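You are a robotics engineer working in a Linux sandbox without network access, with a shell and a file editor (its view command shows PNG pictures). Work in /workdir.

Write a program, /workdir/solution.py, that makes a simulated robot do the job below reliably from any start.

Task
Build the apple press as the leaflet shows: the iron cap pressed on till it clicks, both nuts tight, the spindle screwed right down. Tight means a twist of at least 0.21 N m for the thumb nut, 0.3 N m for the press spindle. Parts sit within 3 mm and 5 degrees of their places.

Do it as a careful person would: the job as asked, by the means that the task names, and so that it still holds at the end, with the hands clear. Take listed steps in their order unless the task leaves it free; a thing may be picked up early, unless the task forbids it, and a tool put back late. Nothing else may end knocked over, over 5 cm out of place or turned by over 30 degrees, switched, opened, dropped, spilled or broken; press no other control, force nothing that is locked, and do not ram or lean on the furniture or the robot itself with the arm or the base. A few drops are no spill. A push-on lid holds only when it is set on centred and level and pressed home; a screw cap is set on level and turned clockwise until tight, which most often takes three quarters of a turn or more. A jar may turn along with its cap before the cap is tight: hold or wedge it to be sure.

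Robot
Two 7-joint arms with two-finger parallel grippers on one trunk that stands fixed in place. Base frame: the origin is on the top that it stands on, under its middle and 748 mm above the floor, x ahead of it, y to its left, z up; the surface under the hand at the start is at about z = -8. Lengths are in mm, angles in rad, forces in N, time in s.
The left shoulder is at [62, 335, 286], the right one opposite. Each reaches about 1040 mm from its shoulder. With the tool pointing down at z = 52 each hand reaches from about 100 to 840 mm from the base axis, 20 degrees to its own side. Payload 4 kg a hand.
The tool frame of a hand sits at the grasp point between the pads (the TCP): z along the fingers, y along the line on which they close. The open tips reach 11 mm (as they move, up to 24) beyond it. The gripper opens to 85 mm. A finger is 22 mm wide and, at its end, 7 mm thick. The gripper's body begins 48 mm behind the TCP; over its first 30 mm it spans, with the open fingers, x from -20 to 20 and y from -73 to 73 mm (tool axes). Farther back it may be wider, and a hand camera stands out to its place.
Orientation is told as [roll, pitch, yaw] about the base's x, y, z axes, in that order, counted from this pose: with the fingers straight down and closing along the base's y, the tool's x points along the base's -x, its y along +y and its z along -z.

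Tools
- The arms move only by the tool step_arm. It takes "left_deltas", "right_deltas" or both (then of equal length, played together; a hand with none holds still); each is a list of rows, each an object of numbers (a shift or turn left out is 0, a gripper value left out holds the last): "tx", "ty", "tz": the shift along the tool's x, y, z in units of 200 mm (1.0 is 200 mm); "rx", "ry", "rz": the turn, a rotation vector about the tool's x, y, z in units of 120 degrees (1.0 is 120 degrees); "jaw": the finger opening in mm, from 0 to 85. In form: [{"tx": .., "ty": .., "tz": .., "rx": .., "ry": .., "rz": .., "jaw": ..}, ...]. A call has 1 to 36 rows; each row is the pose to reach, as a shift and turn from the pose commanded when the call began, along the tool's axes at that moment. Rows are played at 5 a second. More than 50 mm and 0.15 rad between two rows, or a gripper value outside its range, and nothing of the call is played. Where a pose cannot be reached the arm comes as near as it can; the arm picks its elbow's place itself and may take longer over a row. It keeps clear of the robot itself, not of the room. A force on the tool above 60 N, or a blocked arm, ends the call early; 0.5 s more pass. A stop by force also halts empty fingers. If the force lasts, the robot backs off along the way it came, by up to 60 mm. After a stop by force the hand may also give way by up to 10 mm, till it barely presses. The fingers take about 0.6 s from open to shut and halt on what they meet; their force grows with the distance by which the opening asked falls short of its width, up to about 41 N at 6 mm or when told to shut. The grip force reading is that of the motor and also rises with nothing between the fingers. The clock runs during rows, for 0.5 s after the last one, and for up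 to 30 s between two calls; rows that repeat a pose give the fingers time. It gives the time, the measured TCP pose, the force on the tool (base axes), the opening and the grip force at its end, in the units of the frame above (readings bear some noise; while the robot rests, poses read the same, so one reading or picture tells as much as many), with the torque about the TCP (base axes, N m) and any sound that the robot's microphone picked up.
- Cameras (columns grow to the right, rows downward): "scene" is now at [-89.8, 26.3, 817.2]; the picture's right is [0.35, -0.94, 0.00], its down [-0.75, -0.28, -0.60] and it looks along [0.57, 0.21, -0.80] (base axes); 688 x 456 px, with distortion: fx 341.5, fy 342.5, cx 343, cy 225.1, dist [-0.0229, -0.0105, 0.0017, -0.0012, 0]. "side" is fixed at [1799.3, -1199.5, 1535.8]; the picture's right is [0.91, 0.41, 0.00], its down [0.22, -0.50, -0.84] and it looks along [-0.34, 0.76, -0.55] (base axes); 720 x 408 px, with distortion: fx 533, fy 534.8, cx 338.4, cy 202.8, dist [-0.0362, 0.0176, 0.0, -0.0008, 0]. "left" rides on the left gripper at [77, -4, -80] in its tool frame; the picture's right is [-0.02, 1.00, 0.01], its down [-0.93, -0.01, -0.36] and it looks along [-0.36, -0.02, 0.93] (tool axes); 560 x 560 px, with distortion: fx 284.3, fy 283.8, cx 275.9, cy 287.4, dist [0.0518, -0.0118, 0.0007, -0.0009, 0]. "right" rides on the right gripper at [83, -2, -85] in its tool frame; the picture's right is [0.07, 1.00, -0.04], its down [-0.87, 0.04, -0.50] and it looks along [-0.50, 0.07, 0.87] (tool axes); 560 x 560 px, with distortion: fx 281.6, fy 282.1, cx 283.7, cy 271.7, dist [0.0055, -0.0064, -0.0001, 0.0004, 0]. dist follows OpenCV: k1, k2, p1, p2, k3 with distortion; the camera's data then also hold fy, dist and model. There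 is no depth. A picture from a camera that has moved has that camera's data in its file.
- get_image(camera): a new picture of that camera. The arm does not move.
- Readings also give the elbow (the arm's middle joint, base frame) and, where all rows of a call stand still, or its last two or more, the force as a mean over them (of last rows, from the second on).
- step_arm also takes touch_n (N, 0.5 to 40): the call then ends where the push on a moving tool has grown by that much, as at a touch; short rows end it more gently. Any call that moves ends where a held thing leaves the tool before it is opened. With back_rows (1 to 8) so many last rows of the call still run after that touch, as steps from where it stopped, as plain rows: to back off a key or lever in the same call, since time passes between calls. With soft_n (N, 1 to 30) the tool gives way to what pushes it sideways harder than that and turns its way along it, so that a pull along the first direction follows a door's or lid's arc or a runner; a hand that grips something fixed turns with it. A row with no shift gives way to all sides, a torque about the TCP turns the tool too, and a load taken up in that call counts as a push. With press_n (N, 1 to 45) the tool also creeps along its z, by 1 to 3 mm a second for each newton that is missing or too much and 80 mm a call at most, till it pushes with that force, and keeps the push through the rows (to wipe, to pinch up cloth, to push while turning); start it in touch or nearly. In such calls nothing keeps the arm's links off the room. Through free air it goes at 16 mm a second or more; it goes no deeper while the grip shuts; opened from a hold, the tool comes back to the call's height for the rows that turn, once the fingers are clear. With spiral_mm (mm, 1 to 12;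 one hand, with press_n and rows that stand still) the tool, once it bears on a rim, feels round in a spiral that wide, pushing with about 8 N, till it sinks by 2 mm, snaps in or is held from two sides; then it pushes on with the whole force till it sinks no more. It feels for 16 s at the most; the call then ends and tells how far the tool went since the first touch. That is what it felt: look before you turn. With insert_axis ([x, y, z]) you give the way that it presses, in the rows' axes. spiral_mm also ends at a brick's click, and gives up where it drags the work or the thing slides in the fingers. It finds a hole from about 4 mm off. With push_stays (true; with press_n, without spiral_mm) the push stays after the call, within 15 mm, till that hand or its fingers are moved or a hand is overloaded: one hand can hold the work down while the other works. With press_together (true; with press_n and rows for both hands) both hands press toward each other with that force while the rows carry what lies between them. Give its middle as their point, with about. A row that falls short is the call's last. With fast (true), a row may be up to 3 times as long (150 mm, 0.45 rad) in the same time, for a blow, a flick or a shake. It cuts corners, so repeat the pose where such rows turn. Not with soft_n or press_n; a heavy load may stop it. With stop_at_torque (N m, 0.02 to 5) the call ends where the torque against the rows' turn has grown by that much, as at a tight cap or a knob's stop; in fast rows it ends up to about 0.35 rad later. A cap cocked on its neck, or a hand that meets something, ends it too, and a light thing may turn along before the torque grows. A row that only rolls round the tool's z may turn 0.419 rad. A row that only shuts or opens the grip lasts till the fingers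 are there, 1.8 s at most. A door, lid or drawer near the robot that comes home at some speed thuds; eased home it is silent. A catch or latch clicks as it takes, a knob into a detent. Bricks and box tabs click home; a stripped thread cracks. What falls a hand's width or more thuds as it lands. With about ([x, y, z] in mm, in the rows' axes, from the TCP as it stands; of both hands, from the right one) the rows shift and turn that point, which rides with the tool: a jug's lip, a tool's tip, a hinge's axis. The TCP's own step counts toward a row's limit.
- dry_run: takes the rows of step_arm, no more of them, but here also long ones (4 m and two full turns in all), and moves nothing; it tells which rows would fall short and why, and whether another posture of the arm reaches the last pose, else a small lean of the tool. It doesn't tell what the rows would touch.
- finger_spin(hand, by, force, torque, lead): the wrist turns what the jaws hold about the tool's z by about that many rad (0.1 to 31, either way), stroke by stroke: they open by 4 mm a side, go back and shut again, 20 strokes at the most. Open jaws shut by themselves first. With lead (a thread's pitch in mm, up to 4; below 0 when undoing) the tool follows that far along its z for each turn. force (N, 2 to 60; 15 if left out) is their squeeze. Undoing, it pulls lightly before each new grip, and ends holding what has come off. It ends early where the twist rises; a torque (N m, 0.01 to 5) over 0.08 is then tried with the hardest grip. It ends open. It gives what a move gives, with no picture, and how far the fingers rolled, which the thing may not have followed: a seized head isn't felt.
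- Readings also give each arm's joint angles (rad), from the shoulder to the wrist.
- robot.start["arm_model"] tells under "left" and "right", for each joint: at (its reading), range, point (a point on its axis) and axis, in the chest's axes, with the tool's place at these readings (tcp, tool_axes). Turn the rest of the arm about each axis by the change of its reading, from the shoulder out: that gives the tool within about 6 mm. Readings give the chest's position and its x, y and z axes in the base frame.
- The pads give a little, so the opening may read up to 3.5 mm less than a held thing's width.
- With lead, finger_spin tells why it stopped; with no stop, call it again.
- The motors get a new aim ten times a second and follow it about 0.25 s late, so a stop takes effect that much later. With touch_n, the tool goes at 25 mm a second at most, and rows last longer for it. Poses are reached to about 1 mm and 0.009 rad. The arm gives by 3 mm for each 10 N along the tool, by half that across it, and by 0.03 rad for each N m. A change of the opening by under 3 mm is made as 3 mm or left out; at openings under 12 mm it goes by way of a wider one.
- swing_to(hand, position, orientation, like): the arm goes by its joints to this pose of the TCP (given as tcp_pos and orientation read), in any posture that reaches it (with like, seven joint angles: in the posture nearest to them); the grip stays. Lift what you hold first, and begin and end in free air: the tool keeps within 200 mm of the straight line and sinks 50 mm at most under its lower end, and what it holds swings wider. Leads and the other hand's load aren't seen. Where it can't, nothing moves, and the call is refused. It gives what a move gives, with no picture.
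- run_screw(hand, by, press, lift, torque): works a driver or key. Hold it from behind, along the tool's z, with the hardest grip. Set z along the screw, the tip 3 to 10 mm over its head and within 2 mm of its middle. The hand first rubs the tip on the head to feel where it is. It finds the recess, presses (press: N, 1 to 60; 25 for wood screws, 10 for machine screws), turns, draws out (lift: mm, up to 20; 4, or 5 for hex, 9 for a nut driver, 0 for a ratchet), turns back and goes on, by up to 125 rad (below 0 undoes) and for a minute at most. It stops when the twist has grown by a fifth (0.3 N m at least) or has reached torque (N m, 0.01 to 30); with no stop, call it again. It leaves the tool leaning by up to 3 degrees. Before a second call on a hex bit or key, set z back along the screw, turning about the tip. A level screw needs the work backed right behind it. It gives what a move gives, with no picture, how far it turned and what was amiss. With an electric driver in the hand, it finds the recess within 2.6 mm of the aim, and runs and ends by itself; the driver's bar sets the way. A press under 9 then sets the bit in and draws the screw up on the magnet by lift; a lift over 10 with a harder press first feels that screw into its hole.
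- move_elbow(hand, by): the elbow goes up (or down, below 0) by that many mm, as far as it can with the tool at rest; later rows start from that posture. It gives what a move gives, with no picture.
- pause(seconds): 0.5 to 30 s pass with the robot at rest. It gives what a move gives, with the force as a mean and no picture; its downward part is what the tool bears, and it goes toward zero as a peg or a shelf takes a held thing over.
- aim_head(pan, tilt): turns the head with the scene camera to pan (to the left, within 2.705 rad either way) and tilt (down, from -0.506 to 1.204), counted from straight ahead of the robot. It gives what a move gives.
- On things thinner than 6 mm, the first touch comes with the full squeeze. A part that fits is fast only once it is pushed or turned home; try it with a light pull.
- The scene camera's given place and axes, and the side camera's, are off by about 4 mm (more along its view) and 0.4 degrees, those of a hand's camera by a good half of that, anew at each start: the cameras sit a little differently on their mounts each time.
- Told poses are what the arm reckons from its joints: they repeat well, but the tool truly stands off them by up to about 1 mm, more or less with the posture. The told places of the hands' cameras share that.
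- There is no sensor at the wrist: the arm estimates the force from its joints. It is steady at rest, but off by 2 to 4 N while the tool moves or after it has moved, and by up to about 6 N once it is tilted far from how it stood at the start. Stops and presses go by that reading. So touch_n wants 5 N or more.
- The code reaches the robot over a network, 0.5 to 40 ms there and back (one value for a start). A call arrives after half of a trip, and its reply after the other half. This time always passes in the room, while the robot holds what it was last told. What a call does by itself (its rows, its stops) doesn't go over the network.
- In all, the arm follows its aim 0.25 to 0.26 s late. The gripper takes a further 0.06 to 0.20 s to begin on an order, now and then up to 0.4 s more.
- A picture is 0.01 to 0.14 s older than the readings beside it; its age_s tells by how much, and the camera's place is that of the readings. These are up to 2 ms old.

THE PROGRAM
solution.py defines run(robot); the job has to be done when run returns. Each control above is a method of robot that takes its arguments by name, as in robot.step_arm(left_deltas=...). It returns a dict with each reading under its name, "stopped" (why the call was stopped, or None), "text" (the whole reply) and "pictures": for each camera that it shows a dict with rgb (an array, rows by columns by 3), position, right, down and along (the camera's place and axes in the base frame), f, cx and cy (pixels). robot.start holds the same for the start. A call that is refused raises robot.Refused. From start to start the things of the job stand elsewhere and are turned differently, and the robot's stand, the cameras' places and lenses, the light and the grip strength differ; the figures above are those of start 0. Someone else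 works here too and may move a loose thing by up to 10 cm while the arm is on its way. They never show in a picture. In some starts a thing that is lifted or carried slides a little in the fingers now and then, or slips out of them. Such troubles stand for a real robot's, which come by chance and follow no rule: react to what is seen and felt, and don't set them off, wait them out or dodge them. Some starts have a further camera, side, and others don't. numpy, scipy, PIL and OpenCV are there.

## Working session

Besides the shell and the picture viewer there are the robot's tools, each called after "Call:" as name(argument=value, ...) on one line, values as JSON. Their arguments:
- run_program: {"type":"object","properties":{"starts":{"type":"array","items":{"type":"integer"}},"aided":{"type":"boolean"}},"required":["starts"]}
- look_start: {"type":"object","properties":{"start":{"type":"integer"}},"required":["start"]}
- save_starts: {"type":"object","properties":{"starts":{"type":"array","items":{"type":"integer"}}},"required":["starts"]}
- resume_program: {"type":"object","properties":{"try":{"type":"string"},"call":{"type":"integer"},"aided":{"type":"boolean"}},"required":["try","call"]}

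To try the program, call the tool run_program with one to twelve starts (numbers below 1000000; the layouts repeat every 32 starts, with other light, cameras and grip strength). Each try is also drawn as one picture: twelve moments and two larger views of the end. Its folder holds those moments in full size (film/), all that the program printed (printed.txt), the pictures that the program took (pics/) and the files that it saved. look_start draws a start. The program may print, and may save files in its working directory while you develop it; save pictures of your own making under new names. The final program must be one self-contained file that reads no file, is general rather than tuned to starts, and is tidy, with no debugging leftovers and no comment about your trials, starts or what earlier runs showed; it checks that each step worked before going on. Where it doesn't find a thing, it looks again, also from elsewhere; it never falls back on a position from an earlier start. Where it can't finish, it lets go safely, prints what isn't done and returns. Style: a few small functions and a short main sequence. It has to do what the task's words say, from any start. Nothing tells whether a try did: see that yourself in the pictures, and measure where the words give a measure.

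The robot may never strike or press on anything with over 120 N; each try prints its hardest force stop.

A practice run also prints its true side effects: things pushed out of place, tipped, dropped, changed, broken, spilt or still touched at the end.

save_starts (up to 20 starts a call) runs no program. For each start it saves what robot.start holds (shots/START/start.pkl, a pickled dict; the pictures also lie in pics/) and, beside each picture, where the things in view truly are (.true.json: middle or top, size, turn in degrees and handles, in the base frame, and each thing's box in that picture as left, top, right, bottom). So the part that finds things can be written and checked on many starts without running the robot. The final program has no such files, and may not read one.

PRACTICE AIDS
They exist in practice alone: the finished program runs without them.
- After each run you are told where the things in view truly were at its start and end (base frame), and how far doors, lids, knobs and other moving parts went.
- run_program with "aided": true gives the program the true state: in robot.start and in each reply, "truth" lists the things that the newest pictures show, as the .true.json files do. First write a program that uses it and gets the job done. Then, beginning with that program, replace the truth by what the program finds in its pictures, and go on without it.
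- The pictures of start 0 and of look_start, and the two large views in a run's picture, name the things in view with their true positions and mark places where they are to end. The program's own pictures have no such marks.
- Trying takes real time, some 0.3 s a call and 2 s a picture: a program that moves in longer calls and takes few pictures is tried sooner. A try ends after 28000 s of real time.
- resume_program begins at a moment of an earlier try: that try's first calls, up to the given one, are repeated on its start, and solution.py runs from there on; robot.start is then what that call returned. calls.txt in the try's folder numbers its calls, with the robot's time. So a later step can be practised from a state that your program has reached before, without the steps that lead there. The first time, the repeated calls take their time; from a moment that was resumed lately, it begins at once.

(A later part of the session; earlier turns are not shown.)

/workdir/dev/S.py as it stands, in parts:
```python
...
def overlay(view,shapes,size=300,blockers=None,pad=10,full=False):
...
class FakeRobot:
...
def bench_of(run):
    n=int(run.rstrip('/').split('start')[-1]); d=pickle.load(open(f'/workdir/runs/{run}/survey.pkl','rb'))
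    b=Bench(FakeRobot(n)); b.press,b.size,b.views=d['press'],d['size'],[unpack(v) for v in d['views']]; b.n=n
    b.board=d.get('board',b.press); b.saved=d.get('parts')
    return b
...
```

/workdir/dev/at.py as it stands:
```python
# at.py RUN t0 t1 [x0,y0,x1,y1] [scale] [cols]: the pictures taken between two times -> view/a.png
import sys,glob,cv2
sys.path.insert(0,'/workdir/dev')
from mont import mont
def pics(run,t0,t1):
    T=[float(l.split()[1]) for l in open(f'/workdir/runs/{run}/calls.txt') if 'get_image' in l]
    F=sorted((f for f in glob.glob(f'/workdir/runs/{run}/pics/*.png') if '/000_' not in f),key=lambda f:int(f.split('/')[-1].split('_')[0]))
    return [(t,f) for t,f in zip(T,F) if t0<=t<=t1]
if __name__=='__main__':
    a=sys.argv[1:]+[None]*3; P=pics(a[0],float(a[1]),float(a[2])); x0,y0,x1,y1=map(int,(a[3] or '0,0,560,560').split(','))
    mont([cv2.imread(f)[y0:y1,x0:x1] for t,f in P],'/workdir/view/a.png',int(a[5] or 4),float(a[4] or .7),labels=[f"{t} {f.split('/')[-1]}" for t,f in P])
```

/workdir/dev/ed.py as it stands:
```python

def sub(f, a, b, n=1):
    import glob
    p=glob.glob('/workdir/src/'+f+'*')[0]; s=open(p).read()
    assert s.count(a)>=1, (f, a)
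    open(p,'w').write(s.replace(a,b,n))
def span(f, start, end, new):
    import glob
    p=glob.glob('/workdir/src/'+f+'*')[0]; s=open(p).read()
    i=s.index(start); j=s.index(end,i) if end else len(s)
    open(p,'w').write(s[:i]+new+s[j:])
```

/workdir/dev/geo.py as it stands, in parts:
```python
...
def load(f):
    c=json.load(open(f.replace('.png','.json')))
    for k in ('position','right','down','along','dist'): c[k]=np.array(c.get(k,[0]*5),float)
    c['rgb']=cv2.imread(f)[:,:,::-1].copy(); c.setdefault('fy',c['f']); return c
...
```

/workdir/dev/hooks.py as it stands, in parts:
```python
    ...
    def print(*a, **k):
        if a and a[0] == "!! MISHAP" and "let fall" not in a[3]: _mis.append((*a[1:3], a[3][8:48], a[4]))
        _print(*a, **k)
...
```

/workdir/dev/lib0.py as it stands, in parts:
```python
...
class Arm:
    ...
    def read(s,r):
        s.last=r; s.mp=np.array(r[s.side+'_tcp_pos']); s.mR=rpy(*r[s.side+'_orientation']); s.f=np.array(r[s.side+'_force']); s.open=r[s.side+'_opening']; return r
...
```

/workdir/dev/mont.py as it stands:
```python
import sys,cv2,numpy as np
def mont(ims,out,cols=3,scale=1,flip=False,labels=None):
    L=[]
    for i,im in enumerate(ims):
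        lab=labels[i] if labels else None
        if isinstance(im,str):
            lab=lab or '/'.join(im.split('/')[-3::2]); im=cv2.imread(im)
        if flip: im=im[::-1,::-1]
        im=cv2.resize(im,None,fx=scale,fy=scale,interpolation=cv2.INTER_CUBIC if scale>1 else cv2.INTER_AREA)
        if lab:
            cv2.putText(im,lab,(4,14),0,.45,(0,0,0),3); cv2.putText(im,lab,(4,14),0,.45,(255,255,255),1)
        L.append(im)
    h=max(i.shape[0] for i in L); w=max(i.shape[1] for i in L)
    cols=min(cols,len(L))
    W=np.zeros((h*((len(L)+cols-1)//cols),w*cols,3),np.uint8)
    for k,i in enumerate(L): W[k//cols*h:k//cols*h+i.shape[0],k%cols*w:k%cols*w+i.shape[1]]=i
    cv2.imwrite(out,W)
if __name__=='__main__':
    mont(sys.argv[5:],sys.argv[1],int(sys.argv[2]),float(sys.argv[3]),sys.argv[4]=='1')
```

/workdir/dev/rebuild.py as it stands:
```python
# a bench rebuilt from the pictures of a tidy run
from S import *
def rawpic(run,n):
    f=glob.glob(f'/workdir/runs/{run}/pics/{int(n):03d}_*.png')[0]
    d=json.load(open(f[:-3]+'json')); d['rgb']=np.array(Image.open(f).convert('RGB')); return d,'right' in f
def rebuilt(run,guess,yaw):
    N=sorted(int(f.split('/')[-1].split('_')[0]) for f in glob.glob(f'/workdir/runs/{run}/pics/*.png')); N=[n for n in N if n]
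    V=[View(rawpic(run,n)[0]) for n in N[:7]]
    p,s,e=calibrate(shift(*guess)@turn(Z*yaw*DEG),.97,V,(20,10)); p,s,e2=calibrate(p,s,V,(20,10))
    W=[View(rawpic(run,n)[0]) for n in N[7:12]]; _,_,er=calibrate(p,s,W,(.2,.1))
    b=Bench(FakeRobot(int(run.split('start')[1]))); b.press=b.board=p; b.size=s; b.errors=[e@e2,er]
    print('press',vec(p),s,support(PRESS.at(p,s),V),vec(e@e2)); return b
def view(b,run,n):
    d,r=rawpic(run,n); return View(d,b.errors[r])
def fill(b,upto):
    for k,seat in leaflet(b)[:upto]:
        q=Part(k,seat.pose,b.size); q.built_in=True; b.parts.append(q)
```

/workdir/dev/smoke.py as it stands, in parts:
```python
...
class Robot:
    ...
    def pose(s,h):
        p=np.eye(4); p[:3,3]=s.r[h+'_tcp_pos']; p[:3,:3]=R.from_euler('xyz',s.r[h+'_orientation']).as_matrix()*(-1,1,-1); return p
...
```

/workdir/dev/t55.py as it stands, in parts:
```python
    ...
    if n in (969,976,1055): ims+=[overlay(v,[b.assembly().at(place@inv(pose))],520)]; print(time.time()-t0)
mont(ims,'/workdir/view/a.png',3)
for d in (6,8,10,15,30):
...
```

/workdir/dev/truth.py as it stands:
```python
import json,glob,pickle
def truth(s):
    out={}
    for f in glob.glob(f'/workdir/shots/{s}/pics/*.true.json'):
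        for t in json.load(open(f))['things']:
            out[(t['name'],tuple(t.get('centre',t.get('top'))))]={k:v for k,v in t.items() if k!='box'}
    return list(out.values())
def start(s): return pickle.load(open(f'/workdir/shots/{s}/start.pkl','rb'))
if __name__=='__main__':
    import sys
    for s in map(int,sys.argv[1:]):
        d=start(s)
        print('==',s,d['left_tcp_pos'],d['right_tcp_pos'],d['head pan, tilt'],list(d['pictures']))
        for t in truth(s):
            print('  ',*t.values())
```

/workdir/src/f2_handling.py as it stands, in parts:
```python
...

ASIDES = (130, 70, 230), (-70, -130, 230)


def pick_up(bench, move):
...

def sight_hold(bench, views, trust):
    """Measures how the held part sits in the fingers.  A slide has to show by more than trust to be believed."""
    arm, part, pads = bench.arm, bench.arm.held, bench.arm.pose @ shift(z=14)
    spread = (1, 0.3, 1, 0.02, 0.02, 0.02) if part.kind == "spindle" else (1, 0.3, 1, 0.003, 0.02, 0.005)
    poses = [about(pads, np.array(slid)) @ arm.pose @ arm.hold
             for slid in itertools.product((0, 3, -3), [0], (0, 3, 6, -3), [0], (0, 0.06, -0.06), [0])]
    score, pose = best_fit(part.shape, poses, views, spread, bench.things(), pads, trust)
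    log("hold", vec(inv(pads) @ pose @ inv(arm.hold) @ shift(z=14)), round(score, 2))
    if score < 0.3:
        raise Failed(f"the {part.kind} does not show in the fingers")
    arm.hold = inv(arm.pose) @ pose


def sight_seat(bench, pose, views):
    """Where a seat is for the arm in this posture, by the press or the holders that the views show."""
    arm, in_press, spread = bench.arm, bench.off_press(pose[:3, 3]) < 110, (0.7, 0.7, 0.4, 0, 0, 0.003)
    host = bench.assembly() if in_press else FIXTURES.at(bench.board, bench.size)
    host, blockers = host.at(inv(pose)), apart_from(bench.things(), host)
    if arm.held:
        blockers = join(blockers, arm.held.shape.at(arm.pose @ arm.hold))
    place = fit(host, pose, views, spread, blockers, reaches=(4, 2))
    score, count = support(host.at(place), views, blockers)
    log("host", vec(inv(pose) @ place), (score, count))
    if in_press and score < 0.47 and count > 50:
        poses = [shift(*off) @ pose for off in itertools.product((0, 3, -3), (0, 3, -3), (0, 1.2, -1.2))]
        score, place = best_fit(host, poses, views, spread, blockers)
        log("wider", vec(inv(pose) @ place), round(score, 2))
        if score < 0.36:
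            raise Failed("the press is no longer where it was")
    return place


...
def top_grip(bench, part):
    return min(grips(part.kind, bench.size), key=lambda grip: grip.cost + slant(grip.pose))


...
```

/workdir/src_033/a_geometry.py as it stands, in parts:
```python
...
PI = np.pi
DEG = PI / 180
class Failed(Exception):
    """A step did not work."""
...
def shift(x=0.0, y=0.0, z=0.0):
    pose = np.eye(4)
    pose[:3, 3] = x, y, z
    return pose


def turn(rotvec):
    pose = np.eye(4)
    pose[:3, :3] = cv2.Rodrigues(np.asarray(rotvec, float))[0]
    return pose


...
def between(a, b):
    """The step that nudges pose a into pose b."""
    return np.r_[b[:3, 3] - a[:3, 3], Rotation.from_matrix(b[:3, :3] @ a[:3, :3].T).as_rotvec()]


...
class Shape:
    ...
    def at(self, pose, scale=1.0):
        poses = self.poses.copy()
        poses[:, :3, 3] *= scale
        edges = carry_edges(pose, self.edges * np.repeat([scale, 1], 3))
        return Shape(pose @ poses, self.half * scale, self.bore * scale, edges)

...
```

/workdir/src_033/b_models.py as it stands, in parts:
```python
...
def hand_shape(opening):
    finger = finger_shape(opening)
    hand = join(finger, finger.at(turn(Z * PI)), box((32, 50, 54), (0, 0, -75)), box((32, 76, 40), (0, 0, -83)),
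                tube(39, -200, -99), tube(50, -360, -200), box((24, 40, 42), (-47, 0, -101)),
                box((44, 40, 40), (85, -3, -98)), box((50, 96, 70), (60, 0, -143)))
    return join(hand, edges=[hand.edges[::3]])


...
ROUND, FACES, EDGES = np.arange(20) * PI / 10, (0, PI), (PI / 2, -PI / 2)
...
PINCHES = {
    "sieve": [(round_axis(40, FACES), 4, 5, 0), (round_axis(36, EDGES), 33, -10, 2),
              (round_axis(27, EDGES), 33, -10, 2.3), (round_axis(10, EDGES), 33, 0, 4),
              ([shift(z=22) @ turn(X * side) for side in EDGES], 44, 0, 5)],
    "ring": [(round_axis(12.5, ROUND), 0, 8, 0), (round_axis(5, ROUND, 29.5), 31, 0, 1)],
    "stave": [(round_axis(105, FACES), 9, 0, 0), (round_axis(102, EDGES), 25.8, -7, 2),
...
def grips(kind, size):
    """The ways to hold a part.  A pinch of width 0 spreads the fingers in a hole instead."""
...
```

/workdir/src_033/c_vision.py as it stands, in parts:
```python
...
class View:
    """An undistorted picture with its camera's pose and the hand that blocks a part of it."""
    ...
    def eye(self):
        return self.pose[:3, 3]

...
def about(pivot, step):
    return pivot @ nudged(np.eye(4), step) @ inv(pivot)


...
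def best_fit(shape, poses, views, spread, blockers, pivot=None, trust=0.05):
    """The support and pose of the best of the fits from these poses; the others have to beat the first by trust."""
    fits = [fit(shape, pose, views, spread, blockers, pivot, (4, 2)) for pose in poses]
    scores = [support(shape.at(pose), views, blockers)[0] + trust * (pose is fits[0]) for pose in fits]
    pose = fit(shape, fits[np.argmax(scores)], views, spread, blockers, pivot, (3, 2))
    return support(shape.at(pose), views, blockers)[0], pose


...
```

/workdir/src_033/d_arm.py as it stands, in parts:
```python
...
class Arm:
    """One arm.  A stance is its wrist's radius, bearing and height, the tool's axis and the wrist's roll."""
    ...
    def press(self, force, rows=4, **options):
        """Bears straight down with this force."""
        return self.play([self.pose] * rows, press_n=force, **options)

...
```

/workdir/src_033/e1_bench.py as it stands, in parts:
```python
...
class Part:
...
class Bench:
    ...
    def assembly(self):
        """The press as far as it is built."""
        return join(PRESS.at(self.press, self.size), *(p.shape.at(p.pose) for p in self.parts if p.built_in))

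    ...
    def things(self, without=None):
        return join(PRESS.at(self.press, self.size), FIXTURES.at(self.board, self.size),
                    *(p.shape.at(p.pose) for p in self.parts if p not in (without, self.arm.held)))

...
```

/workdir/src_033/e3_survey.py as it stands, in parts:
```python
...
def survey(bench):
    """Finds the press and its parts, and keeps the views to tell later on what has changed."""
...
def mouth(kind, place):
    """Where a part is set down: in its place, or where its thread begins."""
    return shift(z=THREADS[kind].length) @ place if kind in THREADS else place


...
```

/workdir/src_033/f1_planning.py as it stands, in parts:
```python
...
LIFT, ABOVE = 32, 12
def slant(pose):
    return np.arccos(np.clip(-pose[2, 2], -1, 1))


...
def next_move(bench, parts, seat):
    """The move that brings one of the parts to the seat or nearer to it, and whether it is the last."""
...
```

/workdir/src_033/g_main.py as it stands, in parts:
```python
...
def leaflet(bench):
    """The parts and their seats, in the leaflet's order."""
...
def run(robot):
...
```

```bash
cd /workdir; for s in runs/028_* runs/030_* runs/032_*; do awk -v s=${s: -7} '/^==/{k=$2" "$4" "$5" "$6} /  down/{gsub(/[][]/," "); if(sp){print s,k,"from",last,"to",$2,$3,$4; sp=0} last=$4} / spiral /{sp=1}' $s/printed.txt; done; echo; for s in runs/025_* runs/028_* runs/030_* runs/032_*; do grep -A6 -E '^== spindle \w+ [0-9]+ (0|15|30) ' $s/printed.txt | grep -E 'pregrasp|  hold|  down' | tr -s ' ' | tr '\n' ' ' | sed "s/^/${s: -7}/;s/$/\n/"; done; grep -h '^== beam' runs/0{25,28,30,32}_*/printed.txt | cut -d' ' -f4- | sort | uniq -c
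```

```text
start58 stave 0 0 0.0 from 17.99 to -0.55 -0.62 -0.32
start59 stave 0 0 0.0 from 18.25 to 1.44 -0.15 -0.24
start59 spindle 3 85 3.7 from 14.02 to 0.07 -1.38 0.81
start60 stave 0 0 0.0 from 18.36 to 0.46 -1.36 -1.34
start60 nut 0 0 0.0 from 6.69 to 0.83 0.47 -1.31
start61 stave 0 0 0.0 from 19.17 to -0.12 0.96 -1.42
start62 stave 0 0 0.0 from 20.86 to 0.65 0.32 2.45
start62 stave 0 0 0.0 from 18.02 to 0.21 -0.12 -0.68
start62 stave 0 0 0.0 from 18.79 to -0.3 -0.4 1.09
start67 sieve 0 0 0.0 from 19.02 to 1.02 0.02 0.51
start67 stave 0 0 0.0 from 17.88 to 0.82 0.39 -0.3
start67 stave 0 0 0.0 from 17.66 to -0.11 -0.22 -0.14
start68 stave 0 0 0.0 from 18.71 to -0.26 -0.21 1.13
start68 stave 0 0 0.0 from 18.81 to 1.14 -0.53 -0.28
start68 spindle 3 85 1.7 from 13.57 to 1.01 -3.59 -5.97
start69 stave 0 0 0.0 from 18.21 to -3.3 0.59 -2.67
start69 stave 0 0 0.0 from 3.51 to -0.46 -0.57 -0.08
start69 stave 0 0 0.0 from 3.06 to 0.65 -1.07 -0.64
start70 stave 0 0 0.0 from 18.42 to 0.18 -0.52 0.93
start70 stave 45 45 8.8 from 16.66 to 2.22 -1.67 13.29
start70 stave 45 45 8.8 from 17.4 to -2.35 -3.7 15.29
start70 stave 45 45 8.8 from 19.07 to -2.53 -5.29 16.25
start71 sieve 0 0 0.0 from 20.06 to 0.21 -0.18 0.56
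start71 stave 0 0 0.0 from 18.13 to 2.13 -1.29 -3.18
start72 sieve 0 0 0.0 from 20.02 to -1.01 0.4 0.42
start72 stave 0 0 0.0 from 18.8 to -0.05 0.52 -0.
start72 stave 0 0 0.0 from 20.7 to -0.91 0.31 3.2
start72 stave 0 0 0.0 from 19.2 to -1.84 0.13 18.31
start72 stave 0 0 0.0 from 22.58 to -2.49 1.1 2.76
start72 stave 0 0 0.0 from 17.55 to -0.29 -0.68 -1.06
start72 stave 0 0 0.0 from 4.84 to -0.75 0.15 3.65
start72 stave 0 0 0.0 from 19.53 to 0.32 -0.12 0.63
start72 plunger 0 0 0.0 from 9.8 to 0.07 -1.45 9.4
start73 stave 0 0 0.0 from 19.04 to 0.07 0.38 -1.06
start74 stave 0 0 0.0 from 18.88 to -0.43 0.29 -0.13
start74 stave 0 0 0.0 from 19.59 to -0.88 0.31 1.89
start74 spindle 3 85 3.7 from 14.76 to 0.48 2.65 14.53
start75 spindle 3 85 3.0 from 13.79 to 0.85 -2.28 -2.23
start76 stave 0 0 0.0 from 17.3 to -1.91 -0.08 -1.28
start76 stave 0 0 0.0 from 19.8 to 1.05 -0.76 1.01
start76 beam 0 0 2.0 from 27.08 to 1.12 -0.5 0.18
start77 sieve 0 0 0.0 from 22.01 to -1.95 -0.07 2.92
start77 sieve 0 0 0.0 from 25.32 to 8.77 4.31 25.
start77 sieve 0 0 0.0 from 21.14 to -0.58 -0.6 2.1
start77 stave 0 0 0.0 from 3.67 to -0.36 -0.12 1.18
start77 stave 0 0 0.0 from 2.81 to 0.42 0.07 0.41
start78 stave 0 0 0.0 from 5.84 to 2.09 -0.08 4.15
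start78 stave 0 0 0.0 from 17.18 to -0.84 -0.69 -1.12
start78 stave 0 0 0.0 from 18.08 to 0.24 -0.98 -0.02
start78 hoop 0 0 0.0 from 8.36 to 0.4 -0.23 7.96
start78 hoop 0 0 0.0 from 10.77 to 0.11 0.56 10.4
start78 hoop 0 0 0.0 from 9.62 to -0.35 1.9 9.56
start79 stave 0 0 0.0 from 18.5 to -0.28 0.12 -0.8
start79 stave 0 0 0.0 from 18.83 to -0.44 -0.84 0.03
start80 stave 0 0 0.0 from 19.14 to -1.13 -0.16 2.05
start80 stave 0 0 0.0 from 3.28 to -1.13 0.05 1.39
start80 stave 0 0 0.0 from 3.04 to 0.71 -0.55 1.53
start80 stave 0 0 0.0 from 17.78 to 0.27 -0.92 -0.62
start80 stave 0 0 0.0 from 20.96 to -2.86 -0.01 18.16
start80 stave 0 0 0.0 from 19.39 to -2.56 1.25 16.81
start80 stave 0 0 0.0 from 19.67 to -1.97 0.38 17.17
start80 stave 0 0 0.0 from 17.21 to -1.48 0.87 -1.89
start80 spindle 0 0 0.0 from 12.37 to -3.28 -2.31 10.37
start80 spindle 0 0 0.0 from 12.61 to -1.15 0.86 10.51
start80 spindle 0 0 0.0 from 13.31 to -2. -1.66 11.31
start81 stave 0 0 0.0 from 17.89 to 0.77 -0.31 -2.62
start82 stave 0 0 0.0 from 17.79 to 0.41 -0.38 -0.91
start82 hoop 0 0 0.0 from 7.38 to 0.91 1.01 3.2
start83 sieve 0 0 0.0 from 20.17 to -0.33 -0.44 0.27
start83 stave 0 0 0.0 from 18.87 to 0.41 0.1 -1.72
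start83 spindle 8 85 3.0 from 14.89 to -1.35 -0.92 -3.45
start84 stave 0 0 0.0 from 17.6 to 0.53 0.35 -1.01
start85 stave 0 0 0.0 from 18.73 to -0.51 -0.58 0.73
start85 stave 0 0 0.0 from 18.25 to -0.28 0. -0.15
start85 stave 0 0 0.0 from 18.64 to -0.57 0.44 -0.06
start86 stave 0 0 0.0 from 17.17 to 1.47 -1.12 -2.24
start86 stave 15 15 0.0 from 17.17 to 0.36 0.29 -1.17
start86 spindle 3 85 2.0 from 13.64 to -0.32 -3.58 -2.58
start87 stave 15 15 0.0 from 22.78 to 0.51 0.42 2.71
start87 stave 15 15 0.0 from 15.89 to -0.07 0.25 -2.46
start87 stave 0 0 0.0 from 17.67 to 1.86 -0.24 -0.63
start88 stave 0 0 0.0 from 18.65 to 0.05 -0.54 0.75
start89 nut 0 0 0.0 from 5.95 to 0.08 0.47 -1.65
start90 stave 0 0 0.0 from 18.31 to -0.83 0.89 -1.69
start90 stave 0 0 0.0 from 18.41 to -0.72 0.47 -2.07
start90 stave 0 0 0.0 from 4.29 to 0.3 0.67 0.79
start90 spindle 3 85 1.7 from 14.71 to -1.14 1.23 -2.12
start91 stave 0 0 0.0 from 17.97 to -0.02 0.72 -1.23
start91 stave 0 0 0.0 from 18.13 to 0.7 0.76 -1.87
start91 stave 0 0 0.0 from 19.51 to -0.86 -0.42 1.12
start91 stave 0 0 0.0 from 18.41 to -0.42 -0.07 -1.29
start92 stave 0 0 0.0 from 18.66 to 0.2 -0.41 -1.94
start94 stave 0 0 0.0 from 3.83 to -1.38 -0.26 2.23
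start94 stave 0 0 0.0 from 18.83 to -1.75 0.31 -0.06
start94 stave 0 0 0.0 from 2.96 to -0.41 -0.2 1.36
start94 stave 0 0 0.0 from 18.88 to -1.62 1.13 -1.
start95 sieve 0 0 0.0 from 20.07 to -0.91 -0.21 1.49
start95 stave 0 0 0.0 from 18.07 to -0.04 -1.01 -0.43

start48 pregrasp [-0.48 0.2 0.02 0.35 0.69 -0.3 ] (0.56, 103)  hold [ 0.08 -0.3 1.31 -0.94 -0.23 -0.21] 0.58  down [ 0.03 0.76 11.33 -0.14 -0.18 -0.21] [-1. -1.6 1.4] 
start53 pregrasp [ 0.34 0.3 -0.03 0.16 -0.36 -0.21] (0.61, 104)  hold [-0.21 -0.07 1.24 -0.17 -0.62 -0.5 ] 0.6  down [-0.44 0.43 14.02 0.06 0.18 -0.3 ] [ 0. 0.5 -0.3] 
start61 pregrasp [ 0.34 -0.08 -0.06 -0.09 0.03 -0.06] (0.63, 104)  hold [-0.22 0.14 1.41 0.09 -0.83 0.09] 0.47  down [-0.15 -0.4 1.42 -0.02 0.14 -0.08] [-0.8 0. 1.8] 
start63 pregrasp [-0.06 0.74 -0.01 0.51 0.3 -0.17] (0.59, 103)  hold [ 0.23 0.24 0.51 -0.5 -0.42 -0.18] 0.57  down [-0.36 0.4 -1.67 0.01 -0.15 -0.06] [-0.9 0.9 4.1] 
start71 pregrasp [ 0.33 -0.08 0.01 0.1 -0.3 0.24] (0.64, 100)  hold [-1.26 -0.2 0.09 -0.52 -0.68 0.82] 0.63  down [ 0.6 -0.39 -2.69 0. -0.17 0.06] [ 0.1 0.7 -0.5] 
start72 pregrasp [-0.36 0.69 -0.02 0.54 0.39 -0.03] (0.52, 103)  hold [-0.17 -0.15 0.23 -0.99 -0.29 0.09] 0.55  down [-0.3 0.13 1.67 -0.07 -0.11 0.43] [-1. -1.1 0.8] 
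start73 pregrasp [ 0.5 -1.07 -0. -0.57 -0.06 0.15] (0.54, 105)  hold [-0.09 -0.15 1.22 -0.23 -0.74 0.2 ] 0.58  down [ 0.5 0.2 2.54 -0. -0.52 -0.28] [-1.7 1.7 -0.9] 
start80 pregrasp [-0.7 -0.98 0.02 -0.58 0.74 -0.15] (0.57, 118)  hold [-0.3 -0. 0.51 0.88 -0.64 -0.73] 0.57  down [ 0.04 -0.38 12.37 -0.27 0.13 -0.24] [1.4 2.2 1.9]  pregrasp [ 0.06 -0.09 -0.04 0.15 -0.65 -0.09] (0.59, 118)  hold [-0.03 -0.06 0.38 0.02 -0.53 0.41] 0.58  down [ 0.42 -0.18 1.04 0.1 -0.13 0.19] [ 0.2 -0.5 2.6] 
start85 pregrasp [ 0.77 0.48 -0.05 0.41 -0.21 -0.15] (0.6, 104)  hold [-0.06 0.15 0.94 -1.08 -0.75 0.11] 0.58  down [-0.47 0.31 -0.06 0.01 0.06 0.26] [-0.9 0.2 1.7] 
start95 pregrasp [ 0.62 0.55 -0.04 0.51 -0.22 -0.11] (0.63, 102)  hold [-0.03 -0.1 0.47 -0.43 -0.96 -0.25] 0.64  down [-0.63 -0.14 -1.54 0.2 0.16 -0.38] [2. 1.2 3.2] 
     26 0 0 0.0 True
      1 0 0 2.0 True
      1 15 15 0.0 True
     12 15 15 0.7 True
      2 25 30 0.0 True
      1 30 30 1.0 True
      1 45 45 1.7 True
      1 45 45 2.0 True
      1 60 60 2.3 False
```

```bash
cd /workdir/dev; cat >> rebuild.py <<'EOF'
def handview(b,run,n,opening):
    d,r=rawpic(run,n); S=start(int(run.split('start')[1])); R=FakeRobot(0); R.start=S
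    arm=b.arm=Arm(R,'right' if r else 'left'); arm.pose=View(d).pose@inv(arm.mount); arm.opening=opening
    return View(d,b.errors[r],hand_shape(opening).at(arm.pose))
EOF
cat > t57.py <<'EOF'
from rebuild import *
R='033_start133'; b=rebuilt(R,(486,-41,4),40); fill(b,15)
ims=[]
for n in (349,356):
    v=handview(b,R,n,26 if n==356 else 43); arm=b.arm; print(vec(inv(b.press)@arm.pose@turn(X*PI)))
    if n==349: ims.append(overlay(v,[b.assembly()],560,full=True))
seat=leaflet(b)[15][1]; p=arm.held=Part('beam',np.eye(4),b.size)
def off(g): return min(norm(between(shift(z=seat.lead+ABOVE)@seat.pose@turn(Z*h)@g.pose,arm.pose)*np.repeat([1,100],3)) for h in FACES)
g=min(grips('beam',b.size),key=off); print(off(g),g.cost,g.width,vec(g.pose@turn(X*PI)))
arm.hold=inv(g.pose); ims.append(overlay(v,[p.shape.at(arm.pose@arm.hold)],560,full=True))
sight_hold(b,[v],.12); pl=sight_seat(b,seat.pose,[v]); ims.append(overlay(v,[p.shape.at(arm.pose@arm.hold)],560,full=True))
R='033_start127'; b=rebuilt(R,(531,162,2),-5); fill(b,18)
p=Part('spindle',np.eye(4),b.size); hold=inv(top_grip(b,p).pose)
for n,tr in ((836,.12),(843,.04),(850,0)):
    v=handview(b,R,n,20.3); arm=b.arm; arm.held=p; arm.hold=hold; sight_hold(b,[v],tr); hold=arm.hold; print(vec(inv(b.press)@arm.pose@turn(X*PI)))
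    ims.append(overlay(v,[p.shape.at(arm.pose@arm.hold)],560,pad=30))
mont(ims,'/workdir/view/a.png',3)
EOF
python3 t57.py | sed 's/np.float[0-9]*//g' | tr -s ' '
```

```text
press [487.11 -41.82 4.66 0. 0. 40.38] 0.9332684517520616 ((0.7743282786287576), 5417) [ 1.72 -2.35 -1.29 -0.18 -0.11 -0.02]
[ -4.27 3.82 240.52 -4.99 -14.27 -35.45]
[ -0.53 4.73 240.55 -3.68 -14.66 -35.42]
4.25994353374592 3.333333333333333 26.131516649057726 [ 2.72 3.74 37.77 -16.48 -8.4 -125.15]
 hold [ 3.83 -0.04 1.07 -0.05 -3.92 0.27] 0.36
 host [ 0.75 -0.76 0.17 0. 0. 0.22] (0.57, 695)
press [530.74 162.83 2.44 0. 0. -4.88] 0.9576258057185892 ((0.7818632410741054), 5362) [ 0.11 1.45 -1.97 -0.12 0.1 0.14]
 hold [ 0.12 0.12 -0.39 -0.68 -0.53 0.14] 0.58
[ -1.47 0.12 288.41 -0.23 0.16 -126.2 ]
 hold [-3.55 -0.03 -1.89 -0.49 -2.72 -0.37] 0.32
[ -1.82 -3.36 284.56 0.05 -1.2 -125.74]
 hold [-2.56 0.35 -2.13 0.02 3.81 -0.7 ] 0.32
[ -6.24 1.31 282.6 -2.27 -3.35 -126.62]
```

View /workdir/view/a.png

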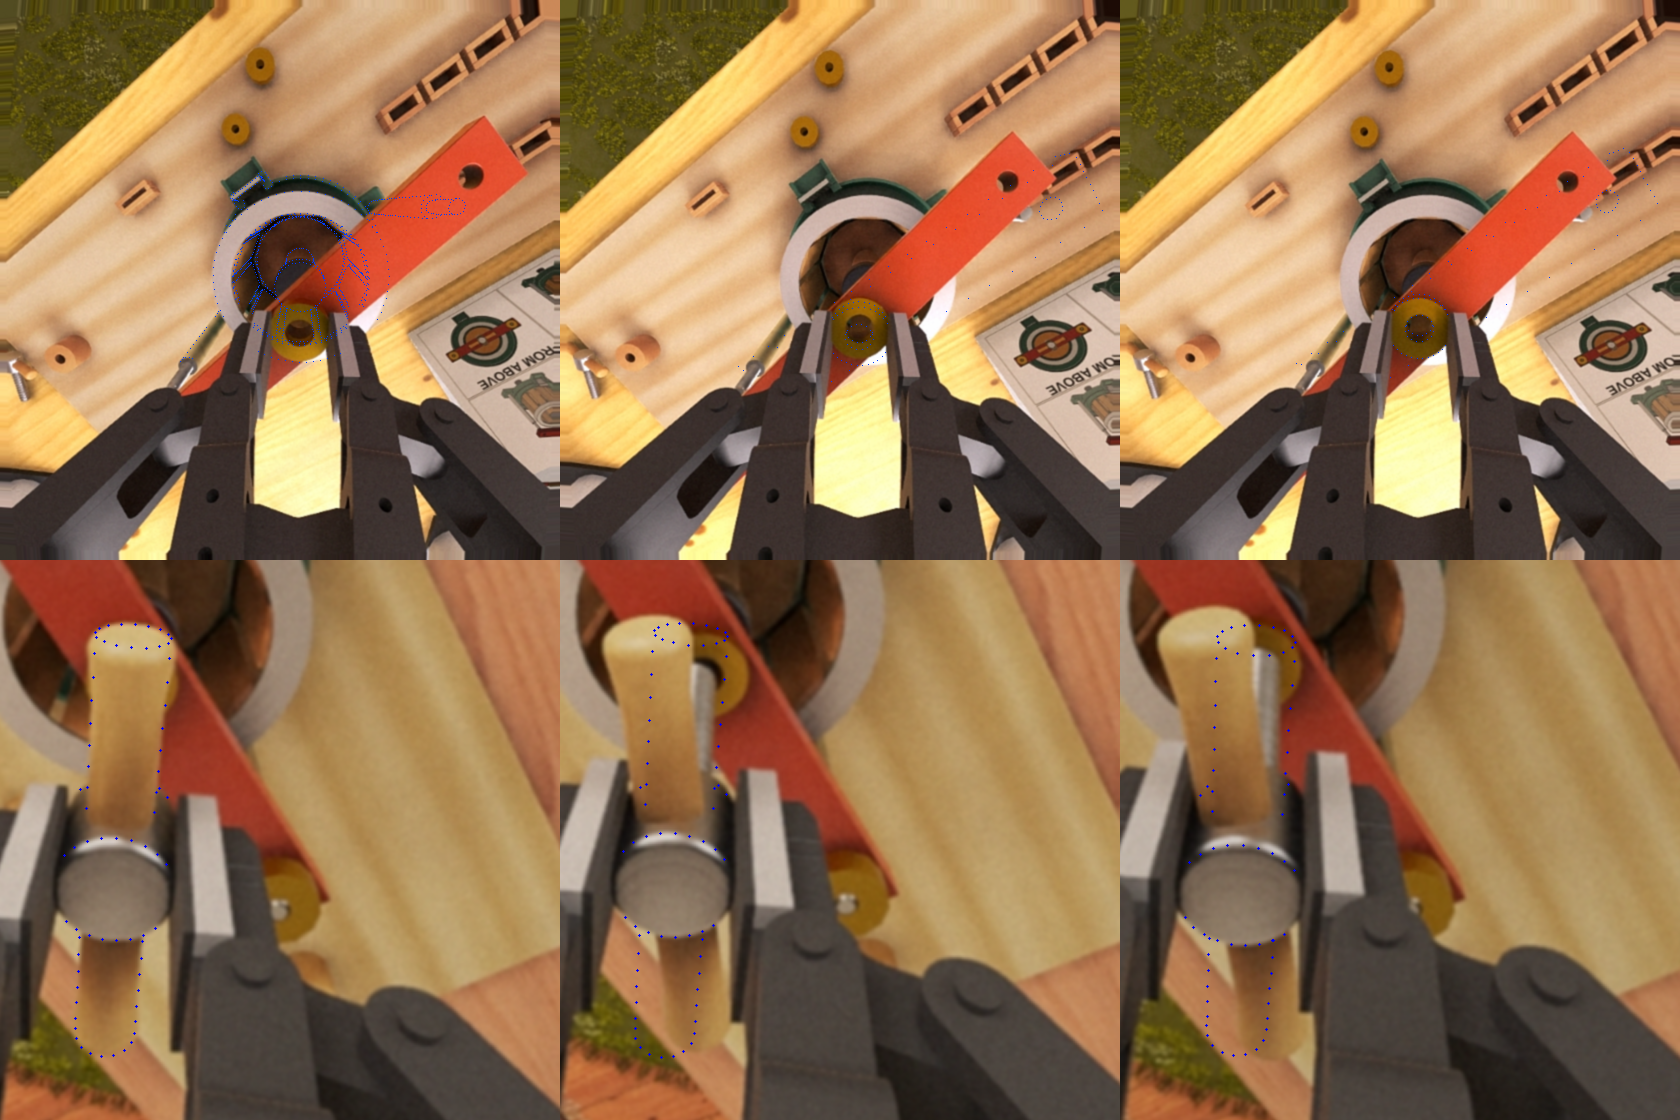

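```bash
cd /workdir/dev; cat > /tmp/e.py <<'EOF'
from ed import *
span('f2_','def sight_hold','def sight_seat(','''def sight_hold(bench, views, trust):
    """Measures how the held part has slid or rolled in the fingers; that has to show by more than trust to count."""
    arm, part, pads = bench.arm, bench.arm.held, bench.arm.pose @ shift(z=14)
    spread = (1, 0.3, 1, 0.02, 0.02, 0.02) if part.kind == "spindle" else (1, 0.3, 1, 0.003, 0.02, 0.005)
    poses = [about(pads, np.array(slid)) @ arm.pose @ arm.hold
             for slid in itertools.product((0, 3, -3), [0], (0, 3, 6, -3), [0], (0, 0.06, -0.06), [0])]
    score, pose = best_fit(part.shape, poses, views, spread, bench.things(), pads, trust)
    if score < 0.42 and part.kind in ("beam", "spindle"):
        log("narrow", vec(inv(pads) @ pose @ inv(arm.hold) @ shift(z=14)), round(score, 2))
        rolls = [about(axis, np.r_[0 * Z, Z * angle]) for axis in part.shape.poses[1:] for angle in ROLLS]
        poses = [pose, *(slid @ roll for slid in poses for roll in rolls)]
        score, pose = best_fit(part.shape, poses, views, spread, bench.things(), pads)
    log("hold", vec(inv(pads) @ pose @ inv(arm.hold) @ shift(z=14)), round(score, 2))
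    if score < 0.3:
        raise Failed(f"the {part.kind} does not show in the fingers")
    arm.hold = inv(arm.pose) @ pose


''')
sub('f2_','''ASIDES = (130, 70, 230), (-70, -130, 230)
''','''ASIDES = (130, 70, 230), (-70, -130, 230)
ROLLS = np.linspace(-0.28, 0.28, 8)
''')
EOF
PYTHONPATH=. python3 /tmp/e.py; sed -i 's/S=start(int(run.split(.start.)\[1\])); /S=dict(start(int(run.split("start")[1])%32)); S["pictures"]={h:{**json.load(open(f"\/workdir\/runs\/{run}\/pics\/000_{h}.json")),"rgb":d["rgb"]} for h in ("left","right")}; /' rebuild.py
python3 - <<'EOF'
from truth import start
for a in (127,133,80,134):
    print([ (start(a)[k],start(a%32)[k]) for k in ('left_tcp_pos','right_tcp_pos')])
from at import *
import re
for r in ('030_start83','032_start89'):
    t=float(re.search(r"fingers'\) (\S+)",[l for l in open(f'../runs/{r}/printed.txt') if 'MISHAP 18' in l][0])[1]); print(r,[(t,f[-14:]) for t,f in pics(r,t-40,t+15)])
EOF
```

```text
[([463.4, 283.4, 356.2], [418.9, 190.4, 345.3]), ([427.9, -168.8, 286.2], [437.0, -142.8, 337.9])]
[([440.7, 132.0, 308.2], [366.2, 84.5, 328.9]), ([500.8, -357.9, 308.0], [475.7, -364.7, 269.4])]
[([404.4, 219.7, 313.6], [484.8, 245.7, 326.1]), ([433.6, -151.6, 357.9], [425.7, -174.6, 367.9])]
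[([423.1, 180.1, 355.7], [429.2, 164.6, 342.8]), ([424.5, -176.8, 333.1], [476.4, -261.2, 269.1])]
030_start83 [(1181.4, '/740_right.png'), (1186.3, '/744_right.png'), (1198.4, '/747_right.png'), (1218.6, '/757_right.png'), (1233.2, '/763_right.png')]
032_start89 [(1377.9, '/1086_left.png'), (1385.0, '/1089_left.png'), (1395.1, '/1091_left.png'), (1415.0, '/1103_left.png')]
```

```bash
cd /workdir/dev; python3 - <<'EOF'
s=open('rebuild.py').read(); i=s.index('def handview')
open('rebuild.py','w').write(s[:i]+'''def handview(b,run,n,opening):
    d,r=rawpic(run,n); arm=b.arm=b.arms[r]
    try: arm.mount=pickle.load(open(f'/workdir/runs/{run}/survey.pkl','rb'))['mounts'][r]
    except FileNotFoundError:
        R=FakeRobot(0); R.start=start(int(run.split('start')[1])); arm.mount=Arm(R,arm.side).mount
    arm.pose=View(d).pose@inv(arm.mount); arm.opening=opening
    return View(d,b.errors[r],hand_shape(opening).at(arm.pose))
def held_at_seat(b,number):
    kind,seat=leaflet(b)[number]; arm=b.arm; p=arm.held=Part(kind,np.eye(4),b.size); ready=shift(z=seat.lead+ABOVE)@mouth(kind,seat.pose)
    def off(g):
        q=arm.pose@inv(g.pose); return norm(q[:3,3]-ready[:3,3])+60*norm(q[:2,2])+(100*abs(q[:3,0]@ready[:3,1]) if kind=='beam' else 0)
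    g=arm.grip=min(grips(kind,b.size),key=off); arm.hold=inv(g.pose); print('grip',round(off(g),1),round(g.cost,1)); return p
def devbench(run):
    b=bench_of(run); b.errors=pickle.load(open(f'/workdir/runs/{run}/survey.pkl','rb'))['errors']; return b
''')
EOF
cat > t57.py <<'EOF'
from rebuild import *
ims=[]
def go(b,v,tr):
    t=time.time()
    try: sight_hold(b,[v],tr)
    except Failed as e: print(e)
    print('   s',round(time.time()-t,1)); ims.append(overlay(v,[b.arm.held.shape.at(b.arm.pose@b.arm.hold)],420,pad=25))
R='033_start133'; b=rebuilt(R,(486,-41,4),40); fill(b,15)
v=handview(b,R,349,26); held_at_seat(b,15); go(b,v,.12); go(b,handview(b,R,356,26),.04)
R='033_start127'; b=rebuilt(R,(531,162,2),-5); fill(b,18)
v=handview(b,R,836,20.3); held_at_seat(b,18); go(b,v,.12); go(b,handview(b,R,843,20.3),.04); go(b,handview(b,R,850,20.3),0)
for R,n in (('030_start83',757),('032_start89',1103)):
    b=devbench(R); fill(b,18); v=handview(b,R,n,11); held_at_seat(b,18); go(b,v,.12)
mont(ims,'/workdir/view/a.png',4)
EOF
python3 t57.py | sed 's/np.float[0-9]*//g' | tr -s ' '
```

```text
press [487.11 -41.82 4.66 0. 0. 40.38] 0.9332684517520616 ((0.7743282786287576), 5417) [ 1.72 -2.35 -1.29 -0.18 -0.11 -0.02]
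grip 2.1 3.7
 narrow [ 1.32 0.1 0. -0.03 -0.07 -0.06] 0.41
 hold [ 2.57 -0.1 -0.92 2.04 -1.96 -7.72] 0.63
 s 3.3
 narrow [ 1.6 0.26 0.42 -0.05 0.02 0.16] 0.41
 hold [ 0.08 0.42 2.68 0.65 -5.45 -2.08] 0.5
 s 3.2
press [530.74 162.83 2.44 0. 0. -4.88] 0.9576258057185892 ((0.7818632410741054), 5362) [ 0.11 1.45 -1.97 -0.12 0.1 0.14]
grip 2.5 0.0
 hold [ 0.12 0.12 -0.39 -0.68 -0.53 0.14] 0.58
 s 0.3
 narrow [-3.55 -0.03 -1.89 -0.49 -2.72 -0.37] 0.32
 hold [-1.32 -0.01 -4.04 -0.31 -0.03 -9.78] 0.61
 s 5.0
 hold [-0.49 0.11 -3.69 1.17 0.49 -1.8 ] 0.6
 s 0.3
grip 1.7 4.3
 narrow [ 0.85 -0.04 0.51 0.37 0.5 0.61] 0.22
 hold [ -0.18 -1.21 3.28 -15.03 -3.6 -3.78] 0.27
the spindle does not show in the fingers
 s 3.6
grip 1.1 3.7
 narrow [-0.4 0.07 -0.03 -1.02 1.09 0.25] 0.27
 hold [ 1.45 0.02 -6.61 -0.72 10.81 -0.27] 0.31
 s 4.0
```

View /workdir/view/a.png

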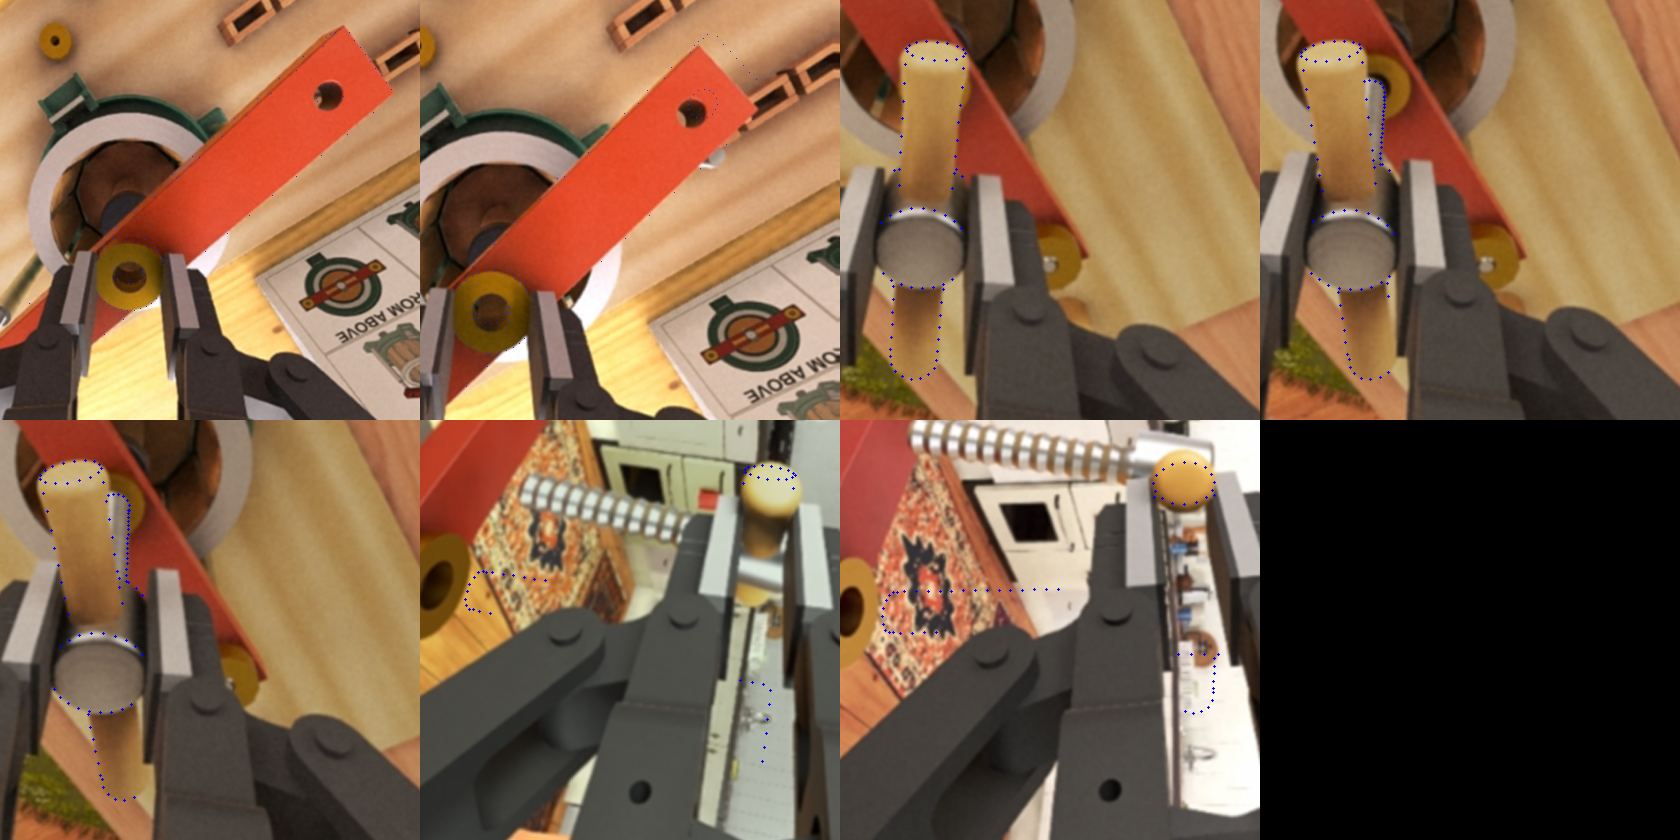

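```bash
cd /workdir/dev; cat > t58.py <<'EOF'
import glob,re,collections,numpy as np
np.set_printoptions(suppress=True,precision=2,linewidth=170)
D=collections.defaultdict(list)
for r in sorted(glob.glob('/workdir/runs/03[02]_*')+glob.glob('/workdir/runs/028_*')):
    kind=None; n=0
    for l in open(r+'/printed.txt'):
        if l.startswith('=='): w=l.split(); kind=w[1]+('-side' if int(w[4])>50 else ''); n=0
        m=re.search(r'  hold \[(.*)\] (\S+)',l)
        if m and n==0:
            n=1; v=list(map(float,m[1].split())); D[kind].append((*v,float(m[2])))
for k,v in D.items():
    v=np.array(v); print(k,len(v),'med',np.median(v[:,:6],0),'sd',v[:,:6].std(0),'score',np.percentile(v[:,6],[0,10,50]))
EOF
python3 t58.py; cat > t59.py <<'EOF'
from rebuild import *
R='033_start133'; b=rebuilt(R,(486,-41,4),40); fill(b,15)
p=Part('beam',shift(820,-222,b.press[2,3])@turn(Z*121*DEG),b.size); b.parts.append(p)
for c in (2,4,6,9):
    PINCHES['beam'][3]=(*PINCHES['beam'][3][:3],c); grips.cache_clear()
    m,last=next_move(b,[p],leaflet(b)[15][1]); print(c,m.arm.side,round(slant(m.grip.pose)/DEG),m.grip.cost,m.grip.width,last,vec(m.grip.pose)[:3])
EOF
python3 t59.py | tail -4
```

```text
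sieve 36 med [ 0.39 -0.01 -0.17  0.05 -0.15  0.04] sd [0.43 0.22 0.37 0.06 0.27 0.08] score [0.67 0.71 0.75]
ring 36 med [-0.11  0.09  0.04 -0.01 -0.01  0.  ] sd [0.32 0.26 0.54 0.06 0.31 0.  ] score [0.74 0.78 0.85]
stave 363 med [ 0.38  0.04 -0.41  0.04  0.04  0.  ] sd [0.45 0.25 0.69 0.17 0.37 0.14] score [0.33 0.68 0.76]
hoop 37 med [ 0.25  0.43 -0.39 -0.2  -0.05 -0.03] sd [2.88 0.26 0.92 0.15 0.35 0.1 ] score [0.54 0.74 0.8 ]
plunger 36 med [-0.1  -0.01  0.67  0.01 -0.04  0.  ] sd [0.81 0.27 0.92 0.15 0.49 0.06] score [0.51 0.61 0.68]
cap 36 med [-0.55  0.01  0.52 -0.01 -0.08  0.  ] sd [0.73 0.21 0.47 0.02 0.52 0.  ] score [0.49 0.54 0.61]
beam 34 med [ 0.09  0.15 -0.01 -0.01 -0.3   0.08] sd [0.54 0.3  1.27 0.04 0.28 0.18] score [0.59 0.64 0.72]
nut 67 med [ 0.16  0.03 -0.1   0.    0.11  0.  ] sd [0.48 0.26 1.03 0.01 0.31 0.  ] score [0.47 0.59 0.64]
spindle-side 27 med [-0.11  0.01  0.19  0.01 -0.01  0.  ] sd [0.78 0.23 0.58 0.63 1.1  0.53] score [0.22 0.37 0.47]
spindle 9 med [-0.09 -0.06  0.51 -0.43 -0.68  0.09] sd [0.4  0.15 0.42 0.56 0.2  0.41] score [0.47 0.53 0.58]
nut-side 2 med [ 0.45 -0.2   0.33  0.   -0.57 -0.04] sd [0.25 0.22 0.42 0.   0.22 0.01] score [0.5  0.52 0.58]
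2 right 15 3.666666666666667 26.131516649057726 True [ 2.87  3.95 38.74]
4 right 15 5.666666666666667 26.131516649057726 True [ 2.87  3.95 38.74]
6 right 15 7.666666666666667 26.131516649057726 True [ 2.87  3.95 38.74]
9 right 15 10.666666666666666 26.131516649057726 True [ 2.87  3.95 38.74]
```

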